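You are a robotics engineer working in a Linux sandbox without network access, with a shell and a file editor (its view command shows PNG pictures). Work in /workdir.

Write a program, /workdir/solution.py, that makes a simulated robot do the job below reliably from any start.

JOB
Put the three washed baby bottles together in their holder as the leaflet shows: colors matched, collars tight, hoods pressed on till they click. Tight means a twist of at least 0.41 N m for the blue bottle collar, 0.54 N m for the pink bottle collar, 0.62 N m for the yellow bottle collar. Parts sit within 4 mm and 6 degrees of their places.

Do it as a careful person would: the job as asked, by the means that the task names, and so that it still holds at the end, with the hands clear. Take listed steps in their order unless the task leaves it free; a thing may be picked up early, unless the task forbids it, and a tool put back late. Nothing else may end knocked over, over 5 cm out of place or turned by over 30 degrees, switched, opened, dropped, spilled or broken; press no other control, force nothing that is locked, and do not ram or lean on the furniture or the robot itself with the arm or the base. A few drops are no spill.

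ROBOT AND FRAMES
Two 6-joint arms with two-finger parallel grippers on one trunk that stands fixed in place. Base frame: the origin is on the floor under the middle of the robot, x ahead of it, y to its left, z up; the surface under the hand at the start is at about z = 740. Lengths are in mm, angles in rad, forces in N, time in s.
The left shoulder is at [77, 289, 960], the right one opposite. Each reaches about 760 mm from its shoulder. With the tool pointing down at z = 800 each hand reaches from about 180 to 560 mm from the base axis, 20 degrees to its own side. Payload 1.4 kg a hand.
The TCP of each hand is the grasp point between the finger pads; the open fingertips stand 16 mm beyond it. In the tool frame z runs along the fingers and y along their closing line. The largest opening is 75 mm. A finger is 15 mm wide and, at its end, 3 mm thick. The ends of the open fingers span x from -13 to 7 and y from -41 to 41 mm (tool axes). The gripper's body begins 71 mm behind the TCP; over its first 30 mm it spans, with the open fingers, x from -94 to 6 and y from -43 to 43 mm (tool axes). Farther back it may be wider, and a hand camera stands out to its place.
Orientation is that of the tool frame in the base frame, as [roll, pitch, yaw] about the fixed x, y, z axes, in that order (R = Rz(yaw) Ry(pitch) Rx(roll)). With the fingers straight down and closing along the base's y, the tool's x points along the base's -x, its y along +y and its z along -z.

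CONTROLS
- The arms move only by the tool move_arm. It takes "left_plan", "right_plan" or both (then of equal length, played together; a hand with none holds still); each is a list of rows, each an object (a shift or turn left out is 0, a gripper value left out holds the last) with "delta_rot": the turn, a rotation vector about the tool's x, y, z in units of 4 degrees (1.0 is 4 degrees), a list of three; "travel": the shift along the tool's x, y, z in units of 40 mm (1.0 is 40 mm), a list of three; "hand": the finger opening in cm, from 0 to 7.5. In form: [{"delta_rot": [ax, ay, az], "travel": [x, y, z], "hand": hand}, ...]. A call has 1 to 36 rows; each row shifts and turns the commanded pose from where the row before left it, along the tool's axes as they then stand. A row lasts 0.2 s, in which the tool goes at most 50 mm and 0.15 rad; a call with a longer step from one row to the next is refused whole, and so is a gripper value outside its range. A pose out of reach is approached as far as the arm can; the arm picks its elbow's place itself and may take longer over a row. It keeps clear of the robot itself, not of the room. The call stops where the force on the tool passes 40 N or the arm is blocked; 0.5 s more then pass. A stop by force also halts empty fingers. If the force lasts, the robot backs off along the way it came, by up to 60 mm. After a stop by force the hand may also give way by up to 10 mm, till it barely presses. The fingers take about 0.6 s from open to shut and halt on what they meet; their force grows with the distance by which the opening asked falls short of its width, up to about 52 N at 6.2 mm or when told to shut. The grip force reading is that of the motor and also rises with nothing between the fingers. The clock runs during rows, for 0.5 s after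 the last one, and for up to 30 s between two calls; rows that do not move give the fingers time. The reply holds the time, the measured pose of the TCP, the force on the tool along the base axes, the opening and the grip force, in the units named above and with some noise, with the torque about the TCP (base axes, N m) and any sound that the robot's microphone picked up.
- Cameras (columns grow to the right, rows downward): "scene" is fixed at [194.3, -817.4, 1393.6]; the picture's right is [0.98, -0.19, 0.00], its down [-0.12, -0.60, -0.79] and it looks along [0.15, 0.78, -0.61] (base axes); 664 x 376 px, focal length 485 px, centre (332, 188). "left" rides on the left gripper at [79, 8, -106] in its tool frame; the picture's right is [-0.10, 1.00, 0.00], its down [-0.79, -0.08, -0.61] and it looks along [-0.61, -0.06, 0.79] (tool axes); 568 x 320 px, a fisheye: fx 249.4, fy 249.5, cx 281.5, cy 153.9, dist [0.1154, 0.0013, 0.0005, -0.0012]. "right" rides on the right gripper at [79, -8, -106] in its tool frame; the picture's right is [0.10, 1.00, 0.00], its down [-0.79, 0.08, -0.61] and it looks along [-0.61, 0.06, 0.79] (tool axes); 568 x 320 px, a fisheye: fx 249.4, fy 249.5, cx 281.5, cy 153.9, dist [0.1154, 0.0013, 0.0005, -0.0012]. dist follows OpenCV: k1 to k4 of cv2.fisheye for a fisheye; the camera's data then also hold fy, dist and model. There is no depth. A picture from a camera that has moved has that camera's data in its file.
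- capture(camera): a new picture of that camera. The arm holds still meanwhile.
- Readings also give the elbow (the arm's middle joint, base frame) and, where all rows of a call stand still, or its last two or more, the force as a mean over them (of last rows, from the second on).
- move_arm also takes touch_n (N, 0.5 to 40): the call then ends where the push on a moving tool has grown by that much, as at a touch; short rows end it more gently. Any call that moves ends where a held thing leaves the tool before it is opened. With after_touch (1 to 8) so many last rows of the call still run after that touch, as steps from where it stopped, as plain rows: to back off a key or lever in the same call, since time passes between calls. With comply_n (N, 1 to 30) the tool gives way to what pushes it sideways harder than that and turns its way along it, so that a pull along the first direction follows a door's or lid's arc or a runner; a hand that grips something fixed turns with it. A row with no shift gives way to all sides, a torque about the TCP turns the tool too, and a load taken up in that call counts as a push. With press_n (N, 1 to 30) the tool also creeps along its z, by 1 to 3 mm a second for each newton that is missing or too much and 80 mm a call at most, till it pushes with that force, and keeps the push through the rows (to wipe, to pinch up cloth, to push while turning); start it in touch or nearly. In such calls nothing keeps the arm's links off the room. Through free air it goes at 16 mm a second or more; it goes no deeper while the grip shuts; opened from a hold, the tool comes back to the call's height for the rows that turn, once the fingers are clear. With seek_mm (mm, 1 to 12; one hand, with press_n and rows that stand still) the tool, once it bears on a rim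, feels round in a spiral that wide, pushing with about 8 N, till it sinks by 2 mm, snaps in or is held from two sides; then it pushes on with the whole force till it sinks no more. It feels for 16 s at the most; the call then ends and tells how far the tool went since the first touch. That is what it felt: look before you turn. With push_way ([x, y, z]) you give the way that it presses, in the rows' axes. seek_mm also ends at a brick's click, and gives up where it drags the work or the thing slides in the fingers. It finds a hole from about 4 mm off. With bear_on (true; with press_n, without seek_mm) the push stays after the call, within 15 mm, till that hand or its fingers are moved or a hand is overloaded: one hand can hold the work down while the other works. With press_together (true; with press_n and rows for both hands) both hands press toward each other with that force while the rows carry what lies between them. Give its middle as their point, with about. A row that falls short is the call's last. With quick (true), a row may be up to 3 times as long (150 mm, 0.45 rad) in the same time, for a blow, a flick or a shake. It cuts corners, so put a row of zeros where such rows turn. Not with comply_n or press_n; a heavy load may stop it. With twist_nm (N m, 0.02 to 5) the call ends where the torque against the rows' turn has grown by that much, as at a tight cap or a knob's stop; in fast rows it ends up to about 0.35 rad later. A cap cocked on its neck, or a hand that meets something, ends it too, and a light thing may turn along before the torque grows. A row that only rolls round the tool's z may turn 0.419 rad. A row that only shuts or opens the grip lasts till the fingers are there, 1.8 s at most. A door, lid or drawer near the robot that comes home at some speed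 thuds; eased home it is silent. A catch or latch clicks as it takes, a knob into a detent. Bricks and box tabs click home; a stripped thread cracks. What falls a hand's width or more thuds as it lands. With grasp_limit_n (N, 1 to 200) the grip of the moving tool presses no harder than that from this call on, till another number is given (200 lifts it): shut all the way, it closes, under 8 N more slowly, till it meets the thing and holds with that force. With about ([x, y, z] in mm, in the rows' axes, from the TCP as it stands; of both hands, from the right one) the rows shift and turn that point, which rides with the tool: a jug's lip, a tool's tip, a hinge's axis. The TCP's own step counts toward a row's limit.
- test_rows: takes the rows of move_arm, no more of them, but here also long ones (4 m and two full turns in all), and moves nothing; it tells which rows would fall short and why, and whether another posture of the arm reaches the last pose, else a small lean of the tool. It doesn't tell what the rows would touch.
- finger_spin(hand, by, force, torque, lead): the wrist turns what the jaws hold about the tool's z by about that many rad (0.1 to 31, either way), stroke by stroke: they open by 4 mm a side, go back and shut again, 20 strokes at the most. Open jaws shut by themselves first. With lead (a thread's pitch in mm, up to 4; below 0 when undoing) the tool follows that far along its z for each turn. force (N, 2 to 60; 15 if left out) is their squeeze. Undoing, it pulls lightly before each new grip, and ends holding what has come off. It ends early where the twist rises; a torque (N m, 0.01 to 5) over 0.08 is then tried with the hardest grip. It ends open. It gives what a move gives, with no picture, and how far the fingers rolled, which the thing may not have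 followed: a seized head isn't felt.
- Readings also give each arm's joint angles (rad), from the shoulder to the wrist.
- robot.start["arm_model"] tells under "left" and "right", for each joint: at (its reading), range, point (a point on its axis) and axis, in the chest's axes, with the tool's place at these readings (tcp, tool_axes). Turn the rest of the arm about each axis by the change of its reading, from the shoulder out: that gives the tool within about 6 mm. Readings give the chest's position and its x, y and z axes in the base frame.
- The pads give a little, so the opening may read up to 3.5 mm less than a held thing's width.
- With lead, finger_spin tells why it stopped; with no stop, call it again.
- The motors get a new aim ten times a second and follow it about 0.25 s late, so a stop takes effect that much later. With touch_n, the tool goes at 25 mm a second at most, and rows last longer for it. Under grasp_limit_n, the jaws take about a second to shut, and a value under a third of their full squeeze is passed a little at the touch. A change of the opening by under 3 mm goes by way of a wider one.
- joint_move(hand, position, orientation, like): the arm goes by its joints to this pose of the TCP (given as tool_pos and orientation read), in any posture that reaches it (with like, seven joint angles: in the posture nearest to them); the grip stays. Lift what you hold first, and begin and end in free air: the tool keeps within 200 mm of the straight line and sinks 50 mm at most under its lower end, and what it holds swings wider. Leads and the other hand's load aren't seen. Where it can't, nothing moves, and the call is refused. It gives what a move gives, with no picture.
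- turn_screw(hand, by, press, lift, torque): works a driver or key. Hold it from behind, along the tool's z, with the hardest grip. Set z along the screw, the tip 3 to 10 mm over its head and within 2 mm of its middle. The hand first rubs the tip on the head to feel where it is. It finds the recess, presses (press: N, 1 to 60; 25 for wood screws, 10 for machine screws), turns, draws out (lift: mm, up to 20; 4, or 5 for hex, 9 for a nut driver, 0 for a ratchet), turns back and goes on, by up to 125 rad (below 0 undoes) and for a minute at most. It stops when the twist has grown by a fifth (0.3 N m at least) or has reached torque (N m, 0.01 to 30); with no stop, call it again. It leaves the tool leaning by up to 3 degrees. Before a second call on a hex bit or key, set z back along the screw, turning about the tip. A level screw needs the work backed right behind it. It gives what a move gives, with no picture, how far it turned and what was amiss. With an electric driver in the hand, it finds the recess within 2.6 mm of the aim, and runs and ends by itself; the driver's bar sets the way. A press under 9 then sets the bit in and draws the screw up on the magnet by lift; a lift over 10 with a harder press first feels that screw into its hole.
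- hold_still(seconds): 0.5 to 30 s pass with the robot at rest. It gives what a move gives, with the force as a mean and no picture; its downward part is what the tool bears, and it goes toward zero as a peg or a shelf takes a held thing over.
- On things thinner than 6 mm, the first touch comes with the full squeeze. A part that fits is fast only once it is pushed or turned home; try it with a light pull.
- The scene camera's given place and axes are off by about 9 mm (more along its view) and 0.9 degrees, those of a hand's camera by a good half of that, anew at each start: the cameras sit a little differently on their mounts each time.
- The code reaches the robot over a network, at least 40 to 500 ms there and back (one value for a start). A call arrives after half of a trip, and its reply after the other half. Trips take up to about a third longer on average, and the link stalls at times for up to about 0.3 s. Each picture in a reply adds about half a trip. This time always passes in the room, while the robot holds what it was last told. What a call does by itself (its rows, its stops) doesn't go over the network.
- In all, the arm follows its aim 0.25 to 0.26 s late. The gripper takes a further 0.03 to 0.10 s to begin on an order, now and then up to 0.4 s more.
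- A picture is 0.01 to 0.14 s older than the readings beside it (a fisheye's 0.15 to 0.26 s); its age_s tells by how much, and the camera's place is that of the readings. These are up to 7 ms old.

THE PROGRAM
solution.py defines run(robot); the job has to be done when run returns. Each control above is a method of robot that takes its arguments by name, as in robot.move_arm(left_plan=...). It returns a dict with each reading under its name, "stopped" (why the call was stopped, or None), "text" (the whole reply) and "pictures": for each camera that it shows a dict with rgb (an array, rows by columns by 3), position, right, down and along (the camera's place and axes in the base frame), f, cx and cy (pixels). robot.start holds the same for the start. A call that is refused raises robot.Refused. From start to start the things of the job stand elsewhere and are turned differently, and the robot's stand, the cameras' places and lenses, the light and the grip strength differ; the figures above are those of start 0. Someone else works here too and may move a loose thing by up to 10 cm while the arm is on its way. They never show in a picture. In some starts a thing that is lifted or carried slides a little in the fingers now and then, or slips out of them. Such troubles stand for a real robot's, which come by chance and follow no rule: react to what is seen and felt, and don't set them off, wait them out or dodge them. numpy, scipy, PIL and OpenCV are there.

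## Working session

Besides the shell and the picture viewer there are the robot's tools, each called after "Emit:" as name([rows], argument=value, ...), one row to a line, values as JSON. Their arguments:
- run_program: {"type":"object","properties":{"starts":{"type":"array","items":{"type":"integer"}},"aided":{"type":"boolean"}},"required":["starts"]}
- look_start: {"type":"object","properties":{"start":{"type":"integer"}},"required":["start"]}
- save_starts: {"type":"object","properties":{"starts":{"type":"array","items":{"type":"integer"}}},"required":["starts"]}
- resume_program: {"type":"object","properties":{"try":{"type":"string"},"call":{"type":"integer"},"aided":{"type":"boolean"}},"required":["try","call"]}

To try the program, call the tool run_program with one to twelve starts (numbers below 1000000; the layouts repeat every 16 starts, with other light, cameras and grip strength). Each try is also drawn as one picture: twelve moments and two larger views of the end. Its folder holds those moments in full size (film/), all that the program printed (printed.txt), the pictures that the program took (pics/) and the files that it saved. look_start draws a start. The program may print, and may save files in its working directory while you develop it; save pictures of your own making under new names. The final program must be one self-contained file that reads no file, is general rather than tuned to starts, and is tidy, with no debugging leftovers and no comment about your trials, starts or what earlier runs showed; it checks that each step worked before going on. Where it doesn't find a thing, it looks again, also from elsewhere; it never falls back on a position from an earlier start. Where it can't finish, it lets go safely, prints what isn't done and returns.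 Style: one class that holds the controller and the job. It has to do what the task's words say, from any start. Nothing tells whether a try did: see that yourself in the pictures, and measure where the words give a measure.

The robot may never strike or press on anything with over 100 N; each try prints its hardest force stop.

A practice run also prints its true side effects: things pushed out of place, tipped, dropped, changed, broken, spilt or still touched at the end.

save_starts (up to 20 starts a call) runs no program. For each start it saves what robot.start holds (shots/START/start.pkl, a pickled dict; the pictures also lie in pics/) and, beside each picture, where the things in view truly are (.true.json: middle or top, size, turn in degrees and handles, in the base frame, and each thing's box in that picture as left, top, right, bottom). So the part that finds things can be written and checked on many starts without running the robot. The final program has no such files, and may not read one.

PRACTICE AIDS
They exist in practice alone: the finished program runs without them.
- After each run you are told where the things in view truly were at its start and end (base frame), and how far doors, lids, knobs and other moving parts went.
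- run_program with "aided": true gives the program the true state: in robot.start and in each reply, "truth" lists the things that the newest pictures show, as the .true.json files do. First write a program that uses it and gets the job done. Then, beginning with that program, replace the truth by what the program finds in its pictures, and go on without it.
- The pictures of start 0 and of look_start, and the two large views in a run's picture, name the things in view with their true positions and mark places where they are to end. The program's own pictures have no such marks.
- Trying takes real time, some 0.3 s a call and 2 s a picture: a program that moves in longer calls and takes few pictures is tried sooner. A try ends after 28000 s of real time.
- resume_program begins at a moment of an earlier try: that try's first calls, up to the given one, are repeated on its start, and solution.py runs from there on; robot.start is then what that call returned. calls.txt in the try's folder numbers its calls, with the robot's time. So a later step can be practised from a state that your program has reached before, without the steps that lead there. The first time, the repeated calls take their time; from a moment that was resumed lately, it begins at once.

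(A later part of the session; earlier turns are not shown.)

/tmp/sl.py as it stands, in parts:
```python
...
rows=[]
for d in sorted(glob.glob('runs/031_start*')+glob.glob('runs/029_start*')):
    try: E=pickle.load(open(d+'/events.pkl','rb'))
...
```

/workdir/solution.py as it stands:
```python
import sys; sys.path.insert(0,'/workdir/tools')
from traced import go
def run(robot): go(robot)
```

```bash
cd /workdir; export PYTHONWARNINGS=ignore; cp keep/solution_038.py solution.py; cp src/main.py keep/solution_039.py; for r in 039_88 039_20006; do echo == $r; python tools/show.py $r | grep -i "tighten\|reach_deeper\|pick_up . | bottle\|twist\|Trying\|insert . | bottle" | cut -c1-175 | awk '/tighten .* collar/{f=1} f||/Trying/' | head -75; done
```

```text
== 039_88
223 tighten yellow collar
  255 reach_deeper R | collar 0.88 z840.4 t0.5 err(1.1 -1.6 0.4) t0 o: bo1.1 ni1.1 cu0.8
  259 pick_up R | bottle 1.12 z747.3 t1.7 err(0.8 0.3 0.3) t0 o: 
  264 tighten R | bottle 1.18 z894.1 t0.1 err(-1.2 -0.3 2.1) t1 o: ni1.0 co0.8
  266 twist_tight L | bottle 1.24 z893.6 t0.1 err(0.1 -0.5 1.6) t2 o: 
  268 twist_tight L | bottle 1.22 z893.4 t0.4 err(-0.1 0.0 1.4) t2 o: 
  270 twist_tight L | bottle 1.28 z893.5 t0.7 err(-0.2 0.3 1.5) t2 o: 
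  295 insert R | bottle 1.11 z789.9 t1.3 err(1.1 1.8 1.9) t2 | cup -- z739.5 t0.1 err(2.1 1.3 -0.5) t0 || est(-3.1 -1.5 50.4) true(-2.0 -2.0 48.0) o: bo1.2 ve1.5 ni1.1 ni1.0 c
  297 insert R | bottle 1.15 z776.9 t1.2 err(1.3 1.5 1.9) t1 o: bo1.2 ve1.5 ni1.1 ni1.0 co0.8 cu0.9
  299 insert R | bottle 1.07 z747.0 t0.3 err(1.9 1.2 1.0) t0 o: bo1.1 ve1.4 ni1.1 co0.8 cu0.8 cu0.8
318 tighten pink collar
  387 reach_deeper R | collar 0.83 z840.8 t1.5 err(-1.9 -0.4 -0.2) t0 o: bo1.1 ni1.1 cu0.8
  390 pick_up R | bottle 1.20 z746.9 t2.3 err(0.3 0.4 0.9) t0 o: 
  394 tighten R | bottle 1.17 z894.1 t0.5 err(-0.2 -0.6 2.1) t2 o: co0.7 ni1.0
  396 twist_tight L | bottle 1.27 z894.7 t0.4 err(-0.1 0.2 1.7) t2 o: 
  398 twist_tight L | bottle 1.21 z895.0 t0.6 err(-0.4 -0.1 2.0) t2 o: 
  400 twist_tight L | bottle 1.29 z895.6 t0.9 err(-0.4 0.2 2.6) t2 o: 
0.05 0.09 0.12 0.14 0.08 0.14 0.08 0.12 0.10 0.08 0.13 0.08 0.10 0.10 0.10 0.10 -0.13   423 tighten R | bottle 1.19 z893.7 t0.6 err(-0.8 0.6 0.7) t1 o: co0.8 ni1.1
  426 twist_tight L | bottle 1.27 z894.1 t0.5 err(0.1 0.5 1.1) t1 o: 
  428 twist_tight L | bottle 1.26 z894.1 t0.3 err(0.2 0.8 1.1) t1 o: 
  430 twist_tight L | bottle 1.29 z894.2 t0.2 err(0.4 0.9 1.2) t1 o: 
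  449 insert R | bottle 1.03 z789.5 t0.8 err(0.7 2.2 0.5) t0 | cup -- z739.4 t0.1 err(-0.0 1.3 -0.6) t0 || est(-1.3 -0.0 50.1) true(-2.0 -1.0 49.0) o: ve1.3 bo1.2 co0.7 bo1.3 
  451 insert R | bottle 1.10 z777.0 t0.9 err(0.5 1.4 1.0) t0 o: ve1.3 bo1.2 co0.7 bo1.2 ni1.1 ni1.2 co0.8 ni1.1 cu0.7 cu0.9 cu0.8
  453 insert R | bottle 1.17 z746.7 t0.3 err(0.9 0.9 0.7) t0 o: ve1.1 bo1.1 co0.7 bo1.2 ni1.0 ni1.2 co0.7 ni1.0 cu0.7 cu0.9 cu0.9
474 tighten blue collar
  502 reach_deeper L | collar 0.91 z840.1 t0.7 err(0.2 0.9 -0.9) t0 o: bo1.2 ni1.1 cu0.8
  504 pick_up L | bottle 1.19 z746.2 t1.3 err(0.7 1.1 0.2) t1 o: 
  508 tighten L | bottle 1.15 z891.3 t1.3 err(0.8 0.5 -0.7) t1 o: co0.9 ni1.1
  510 twist_tight R | bottle 1.15 z891.4 t1.1 err(0.5 0.7 -0.6) t1 o: 
  512 twist_tight R | bottle 1.23 z891.4 t0.9 err(0.2 -0.6 -0.6) t1 o: 
  514 twist_tight R | bottle 1.25 z891.5 t0.8 err(0.1 -0.8 -0.5) t1 o: 
0.10 0.08 0.09 0.10 0.10 0.13 0.10 0.09 0.12 0.11 0.10 0.11 0.13 0.12 0.12 0.18 -0.07   537 tighten L | bottle 1.15 z891.9 t1.2 err(0.3 -1.2 0.9) t3 o: co0.7 ni1.1
  540 twist_tight R | bottle 1.18 z892.0 t1.5 err(0.1 -1.2 0.0) t3 o: 
  542 twist_tight R | bottle 1.23 z892.0 t1.7 err(-0.3 -1.1 1.0) t3 o: 
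  544 twist_tight R | bottle 1.26 z892.0 t1.8 err(-0.4 -1.0 1.0) t3 o: 
  558 insert L | bottle 1.08 z786.8 t1.0 err(0.2 1.0 -1.2) t0 | cup -- z739.3 t0.1 err(-0.8 1.5 -0.7) t0 || est(-2.0 4.5 47.5) true(-3.0 5.0 48.0) o: bo1.2 co0.8 co0.6 ni1.0 n
  560 insert L | bottle 1.11 z774.8 t1.0 err(0.4 1.2 -1.2) t0 o: bo1.2 co0.8 co0.7 ni1.2 cu0.9
  562 insert L | bottle 1.08 z745.1 t0.1 err(0.1 1.0 -0.9) t1 o: bo1.1 co0.8 co0.7 ni1.2 cu0.8 cu0.7
== 039_20006
258 tighten blue collar
  289 reach_deeper L | collar 0.84 z840.4 t1.0 err(-0.6 -1.0 -0.6) t0 o: bo1.1 ni1.1 cu0.9
  291 pick_up L | bottle 1.11 z746.7 t1.7 err(-0.3 0.3 0.7) t1 o: 
  295 tighten L | bottle 1.06 z897.4 t0.2 err(0.1 1.4 1.4) t2 o: co0.8 ni1.2
  297 twist_tight R | bottle 1.11 z897.1 t0.4 err(-0.2 1.1 1.1) t2 o: 
  299 twist_tight R | bottle 1.18 z897.3 t0.8 err(-0.3 0.7 1.3) t2 o: 
  301 twist_tight R | bottle 1.22 z897.4 t1.0 err(-0.4 0.5 0.4) t2 o: 
0.06 0.10 0.09 0.11 0.12 0.10 0.10 0.13 0.13 0.15 0.11 0.12 0.12 0.11 0.11 0.14 -0.11   324 tighten L | bottle 1.15 z892.9 t0.6 err(0.6 0.4 -0.1) t0 o: co0.7 ni1.1
  327 twist_tight R | bottle 1.11 z892.6 t0.5 err(-0.0 0.4 -0.4) t0 o: 
  329 twist_tight R | bottle 1.19 z892.6 t0.4 err(-0.2 0.6 0.6) t0 o: 
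  331 twist_tight R | bottle 1.21 z892.4 t0.4 err(-0.3 0.6 0.4) t0 o: 
  348 insert L | bottle 1.28 z788.4 t1.7 err(-0.3 -1.3 0.4) t1 | cup -- z739.5 t0.1 err(0.3 -1.4 -0.5) t0 || est(-1.4 1.6 48.8) true(-0.8 1.5 48.0) o: bo1.1 co0.8 ve1.5 ni1.2 
  350 insert L | bottle 1.18 z776.5 t1.6 err(0.4 -0.5 0.5) t1 o: bo1.1 co0.8 ve1.5 ni1.2 ni1.0 cu0.8
  352 insert L | bottle 1.15 z745.8 t0.3 err(0.8 -1.0 -0.2) t1 o: bo1.0 co0.8 ni1.2 ni1.2 cu0.9 cu0.7
374 tighten yellow collar
  407 reach_deeper R | collar 0.91 z840.6 t0.8 err(0.5 -0.3 -0.4) t0 o: bo0.9 cu0.8 ni1.1
  409 pick_up R | bottle 0.91 z747.2 t0.8 err(1.6 -0.0 1.2) t1 o: 
  413 tighten R | bottle 1.16 z889.7 t1.1 err(0.4 1.8 0.7) t0 o: co0.7 ni0.9
  415 twist_tight L | bottle 1.25 z889.2 t1.1 err(1.0 1.5 0.2) t0 o: 
  417 twist_tight L | bottle 1.33 z888.9 t0.8 err(0.8 1.8 -0.1) t0 o: 
  419 twist_tight L | bottle 1.30 z888.7 t0.6 err(0.6 1.9 -0.3) t0 o: 
0.08 0.09 0.18 0.15 0.15 0.13 0.12 0.22 0.17 0.13 0.15 0.16 0.25 0.32 0.20 0.81 0.08   442 tighten R | bottle 1.13 z893.3 t0.5 err(1.2 0.6 1.3) t2 o: co0.8 ni1.2
  445 twist_tight L | bottle 1.20 z893.7 t0.8 err(1.8 0.9 0.7) t2 o: 
  447 twist_tight L | bottle 1.36 z893.9 t1.0 err(0.7 1.3 0.9) t2 o: 
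  449 twist_tight L | bottle 1.35 z893.8 t1.2 err(0.8 1.6 0.8) t2 o: 
  472 insert R | bottle 0.97 z786.5 t2.6 err(6.9 4.2 3.5) t8 | cup -- z739.7 t0.1 err(0.9 0.4 -0.3) t0 || est(-4.7 -4.6 46.9) true(-10.7 -8.3 43.0) o: bo1.1 ve1.2 co0.6 ni1.0 
  474 insert R | bottle 0.93 z776.3 t1.5 err(5.6 4.6 3.3) t6 o: bo1.1 ve1.2 co0.7 ni0.9 cu1.0 ni1.0
  476 insert R | bottle 0.93 z748.9 t1.0 err(7.3 3.2 2.9) t3 o: bo1.1 ve1.5 co0.7 ni0.7 cu0.8 cu0.8 ni1.0
496 tighten pink collar
  558 reach_deeper L | collar 0.83 z840.4 t1.1 err(-1.0 -0.9 -0.6) t0 o: bo1.1 ni1.2 cu0.8
  562 pick_up L | bottle 1.10 z747.0 t1.8 err(-0.3 0.5 1.0) t0 o: 
  566 tighten L | bottle 0.98 z893.6 t1.0 err(1.1 3.3 1.6) t2 o: co0.8 ni1.2
  568 twist_tight R | bottle 1.18 z892.5 t1.1 err(-0.4 2.4 0.5) t2 o: 
  570 twist_tight R | bottle 1.19 z892.7 t1.4 err(-0.9 1.4 0.7) t2 o: 
  572 twist_tight R | bottle 1.23 z892.7 t1.5 err(-0.9 1.3 0.7) t2 o: 
0.12 0.12 0.12 0.11 0.12 0.09 0.14 0.15 0.20 0.12 0.12 0.13 0.09 0.17 0.18 0.15 -0.12   595 tighten L | bottle 1.03 z892.9 t1.0 err(0.6 0.5 1.9) t2 o: co0.8 ni1.2
  598 twist_tight R | bottle 1.16 z892.5 t1.4 err(-0.2 0.5 1.5) t2 o: 
  600 twist_tight R | bottle 1.18 z892.5 t1.4 err(-0.4 0.5 1.5) t2 o: 
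  602 twist_tight R | bottle 1.23 z892.5 t1.5 err(-0.4 0.5 1.5) t2 o: 
  623 insert L | bottle 1.05 z789.4 t1.4 err(0.1 -0.9 1.4) t1 | cup -- z739.6 t0.1 err(-0.1 -1.1 -0.4) t0 || est(-4.8 2.3 49.8) true(-5.0 2.0 48.0) o: bo1.2 co0.7 co0.8 bo1.1 
  625 insert L | bottle 1.07 z776.1 t1.0 err(-0.7 -0.6 1.1) t1 o: bo1.2 co0.6 co0.8 bo1.1 co0.7 ni0.9 ni1.2 cu1.0 ni1.1
  627 insert L | bottle 1.08 z746.4 t0.4 err(-0.5 -0.4 0.4) t0 o: bo1.1 co0.7 co0.9 bo1.1 co0.8 ni0.9 ni1.2 cu0.9 cu0.8 cu0.9 ni1.1
```

```bash
cd /workdir; export PYTHONWARNINGS=ignore; sed -i "s#glob.glob('runs/031_start\*')+glob.glob('runs/029_start\*')#glob.glob('runs/039_start*')#" /tmp/sl.py; python /tmp/sl.py; sed -n 1,60p tools/traced.py | cut -c1-240
```

```text
dict_keys(['who', 'hand', 'needed', 'seen', 'truth', 'pic', 'camera', 'openings', 'parts', 'tools', 'tag', 'call', 't'])
('bottle', 'insert', 'insert') 24 axial min -0.3 med 0.0 max 0.3 angle med 0.2 max 0.7
('bottle', 'pick_up', 'insert') 6 axial min 0.0 med 0.1 max 0.5 angle med 0.2 max 0.3
('bottle', 'pick_up', 'tighten') 6 axial min -0.4 med 0.3 max 0.9 angle med 0.4 max 0.5
('bottle', 'tighten', 'insert') 6 axial min -0.3 med 0.1 max 1.1 angle med 0.3 max 0.8
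('bottle', 'tighten', 'tighten') 5 axial min 0.0 med 0.4 max 0.7 angle med 1.2 max 1.3
('collar', 'insert', 'insert') 12 axial min -0.4 med 0.1 max 0.7 angle med 0.1 max 0.5
('collar', 'pick_up', 'insert') 6 axial min -0.5 med 0.0 max 0.4 angle med 0.3 max 0.4
('hood', 'insert', 'insert') 12 axial min -0.3 med -0.0 max 0.3 angle med 0.1 max 0.2
('hood', 'pick_up', 'insert') 6 axial min -0.1 med 0.1 max 0.3 angle med 0.1 max 0.2
('hood', 'pick_up', 'set_down') 1 axial min -0.3 med -0.3 max -0.3 angle med 0.1 max 0.1
('nipple', 'insert', 'insert') 13 axial min -0.4 med 0.0 max 0.7 angle med 0.1 max 0.4
('nipple', 'pick_up', 'insert') 6 axial min -0.3 med 0.1 max 0.3 angle med 0.2 max 0.3
('nipple', 'pick_up', 'set_down') 1 axial min -0.0 med -0.0 max -0.0 angle med 0.2 max 0.2
('vent', 'insert', 'insert') 12 axial min -0.2 med 0.0 max 0.5 angle med 0.1 max 0.3
('vent', 'pick_up', 'insert') 6 axial min -0.1 med 0.1 max 0.3 angle med 0.1 max 0.5
0.8 0.2 -0.5 ('runs/039_start88', 311, 'insert', 'pick_up', 'collar')
0.6 0.2 -0.4 ('runs/039_start20006', 255, 'insert', 'insert', 'collar')
1.1 0.3 -0.4 ('runs/039_start20006', 295, 'tighten', 'pick_up', 'bottle')
0.6 0.5 -0.4 ('runs/039_start88', 220, 'insert', 'insert', 'collar')
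0.4 0.0 -0.4 ('runs/039_start20006', 205, 'insert', 'insert', 'nipple')
0.5 0.1 -0.3 ('runs/039_start20006', 698, 'insert', 'insert', 'hood')
0.7 0.1 -0.3 ('runs/039_start20006', 90, 'insert', 'insert', 'bottle')
0.3 0.3 -0.3 ('runs/039_start88', 449, 'insert', 'tighten', 'bottle')
0.4 0.1 -0.3 ('runs/039_start88', 616, 'insert', 'insert', 'hood')
0.4 0.3 -0.3 ('runs/039_start20006', 239, 'insert', 'insert', 'nipple')
0.7 0.1 -0.3 ('runs/039_start88', 179, 'insert', 'pick_up', 'nipple')
0.4 0.1 -0.3 ('runs/039_start20006', 680, 'set_down', 'pick_up', 'hood')
from dev import *
from main import *
import main
main.MOST_MISHAPS=7
class Traced(BottleAssembler):
    events=None; base_call=0; quiet=False
    def n(s): return s.base_call+len(s.robot.log)
    def note(s,tag,**k):
        if s.events is None: s.events=[]
        s.events.append(dict(k,tag=tag,call=s.n(),t=s.reading['time_s']))
    def snap(s): return dict(parts=[(p.kind,p.colour,s.pose(p),getattr(p.parent,'kind',getattr(p.parent,'name',None))) for p in s.parts],tools={h:s.tool(a) for h,a in s.arms.items()})
    def sight(s,view,part):
        m=super().sight(view,part); view.__dict__.setdefault('seen',{})[id(part)]=m; return m
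    def look(s,arm,*a):
        v=super().look(arm,*a); s.last=v; v.call=s.n(); v.pic=sum(e[0]=='capture' for e in s.robot.log)-1; return v
    def inspect(s,arm,needed,others=(),unsteady=2):
        n=s.n()
        try: return super().inspect(arm,needed,others,unsteady)
        finally:
          if s.n()>n:
            v=s.last; s.note('inspect',who=sys._getframe(2 if sys._getframe(1).f_code.co_name=='check' else 1).f_code.co_name,hand=arm.name,needed=[s.parts.index(q) for q in needed],seen={i:v.seen[id(p)] for i,p in enumerate(s.parts) if id(
    def move_hands(s,goals,**k):
        try: super().move_hands(goals,**k)
        finally:
          last=lambda h,g:([s.tool(s.arms[h])]+[x for x in g if not np.isscalar(x)])[-1]
          s.note('move',who=(['?']+[f.name for f in traceback.extract_stack() if f.filename.endswith('main.py') and f.name!='move'])[-1],push=max([0]+[x for g in goals.values() for x in g if np.isscalar(x)]),
               **{h:dict(miss=(s.tool(s.arms[h])-last(h,g))[:3,3],lead=s.joints(s.arms[h],s.arms[h].aim)-s.arms[h].q,q=s.arms[h].q,play=s.arms[h].play,load=s.load(s.arms[h]) and (s.load(s.arms[h]).kind,s.load(s.arms[h]).colour,s.pose(s.load
    def checkpoint(s):
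        if s.quiet or s.n()==getattr(s,'saved',0): return
        s.saved=s.n()
        r,e,l=s.robot,s.events,s.__dict__.pop('last',None); n=s.n(); s.robot=s.events=None
        try: pickle.dump(s,open(f'state{n}.pkl','wb'))
        finally: s.robot,s.events=r,e
        s.dump()
    def dump(s): s.robot.save(); pickle.dump(s.events,open('events.pkl','wb'))
def _wrap(name,save):
    def f(s,*a,**k):
        if save: s.checkpoint()
        d=' '.join(f'{x.colour} {x.kind}' if hasattr(x,'kind') else x.name if hasattr(x,'mount') else '%s %.2f %s take %.2f give %.2f ease %.2f'%(*x.way,x.take,x.give,x.ease) if hasattr(x,'give') else '%.2f'%x if isinstance(x,float) else x 
        s.note('call',name=name,what=d); r=getattr(BottleAssembler,name)(s,*a,**k)
        s.note('done',name=name,result=r if isinstance(r,(float,str,bool)) else None); return r
    setattr(Traced,name,f)
for name in('fetch','insert','press_again','set_down','run_down','tighten','twist','press_home','close_on','find_again','get_clear','check_all','lose','next_step','set_upright','look_everywhere'):
    if hasattr(BottleAssembler,name): _wrap(name,name=='next_step')
def finish(a):
    try: a.work()
    except (Mishap,Unfinished) as e: main.print('Stopped: %s'%e)
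    a.stand_down(); main.print(str(a.left_to_do()))
Traced.finish=finish
def go(robot,resume=None,entry='run'):
    R=Rec(robot); t=time.time()
    if resume:
        a=pickle.load(open(resume,'rb')); a.robot=R; a.base_call=int(resume.split('state')[-1][:-4])
    else: a=Traced(R)
    main.print=lambda t:(a.note('say',text=t),print(a.n(),t))
    try: getattr(a,entry)()
    except Exception as e: a.note('crash',text=traceback.format_exc()); print('CRASH',repr(e),[(f.name,f.lineno) for f in traceback.extract_tb(e.__traceback__) if 'main' in f.filename][-3:]); a.checkpoint()
    finally: a.dump(); print('calls',a.n(),'real %.0f cpu %.0f'%(time.time()-t,time.process_time()))
```

```bash
cd /workdir; cmp solution.py keep/solution_038.py && echo same; grep -n "^import\|^from\|open(\|pickle\|print(\|truth" solution.py; grep -n "#" solution.py | grep -i "start \|trial\|run 0\|debug\|todo" ; python -c "import solution; print('imports ok')"; ls runs/038_start82/film; python - <<'EOF'
import cv2,numpy as np,glob
tiles=[]
for s in (82,83,84,85,86,87,88,89,90,91,92,95):
    f=sorted(glob.glob(f'/workdir/runs/038_start{s}/pics/*.png'))[-2]
    im=cv2.imread(f)[::-1,::-1].copy(); g=min(2.2,max(1,110/im.mean())); im=np.uint8(np.clip(im*g,0,255))
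    cv2.putText(im,str(s),(8,28),0,0.9,(0,255,255),2); tiles.append(im)
cv2.imwrite('/workdir/view/a.png',np.vstack([np.hstack(tiles[i:i+3]) for i in range(0,12,3)]))
EOF
```

```text
same
6:from collections import Counter, namedtuple
7:from contextlib import suppress
8:from itertools import combinations, cycle, product
9:from types import SimpleNamespace
11:import cv2
12:import numpy as np
13:from numpy.linalg import inv, norm
14:from scipy.ndimage import gaussian_filter1d
15:from scipy.spatial.transform import Rotation
1820:                print(f"Trying again: {mishap}.")
1844:            print(f"Stopped: {trouble}.")
1847:        print(f"Not done: {due}." if due else "All three bottles are put together.")
imports ok
00_0s.png
01_37s.png
02_108s.png
03_162s.png
04_239s.png
05_345s.png
06_483s.png
07_670s.png
08_926s.png
09_1087s.png
10_1276s.png
11_1438s.png
```

View /workdir/view/a.png

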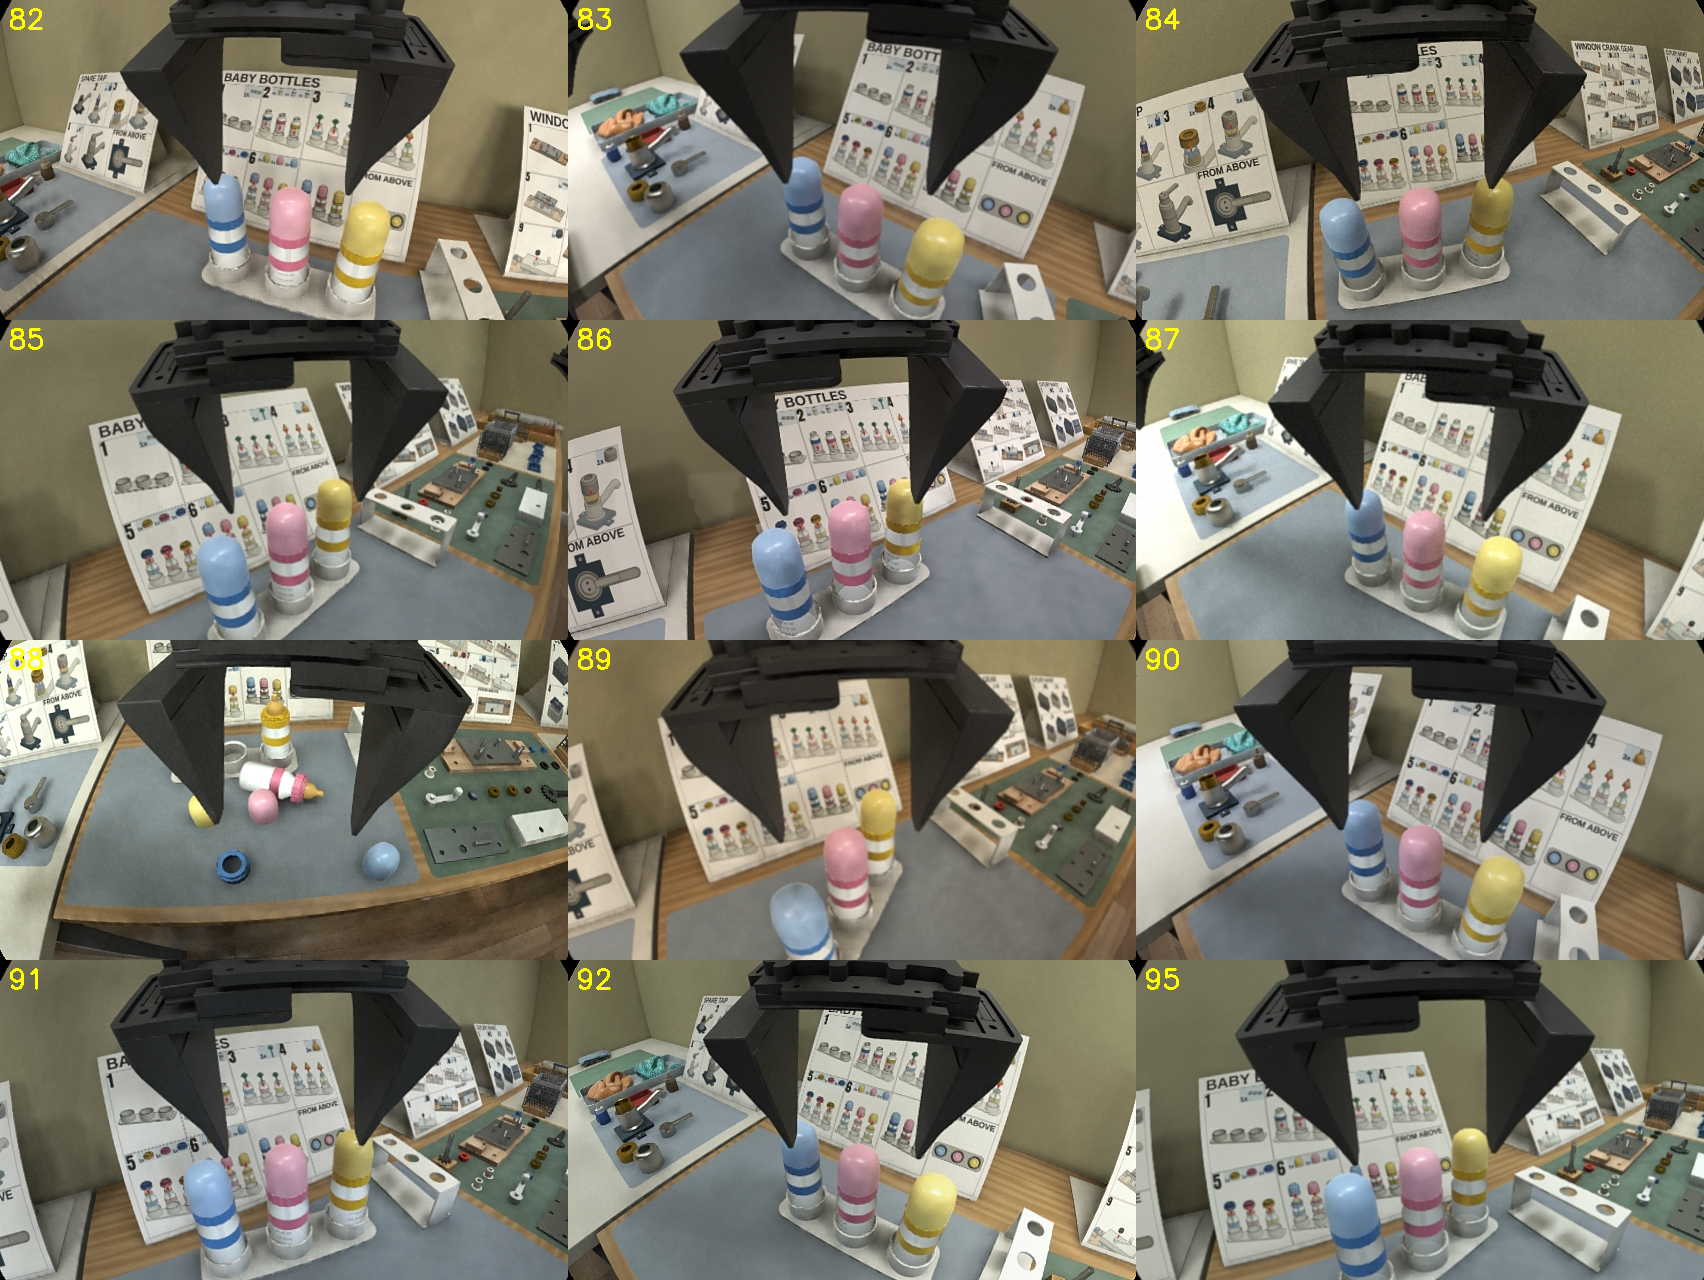

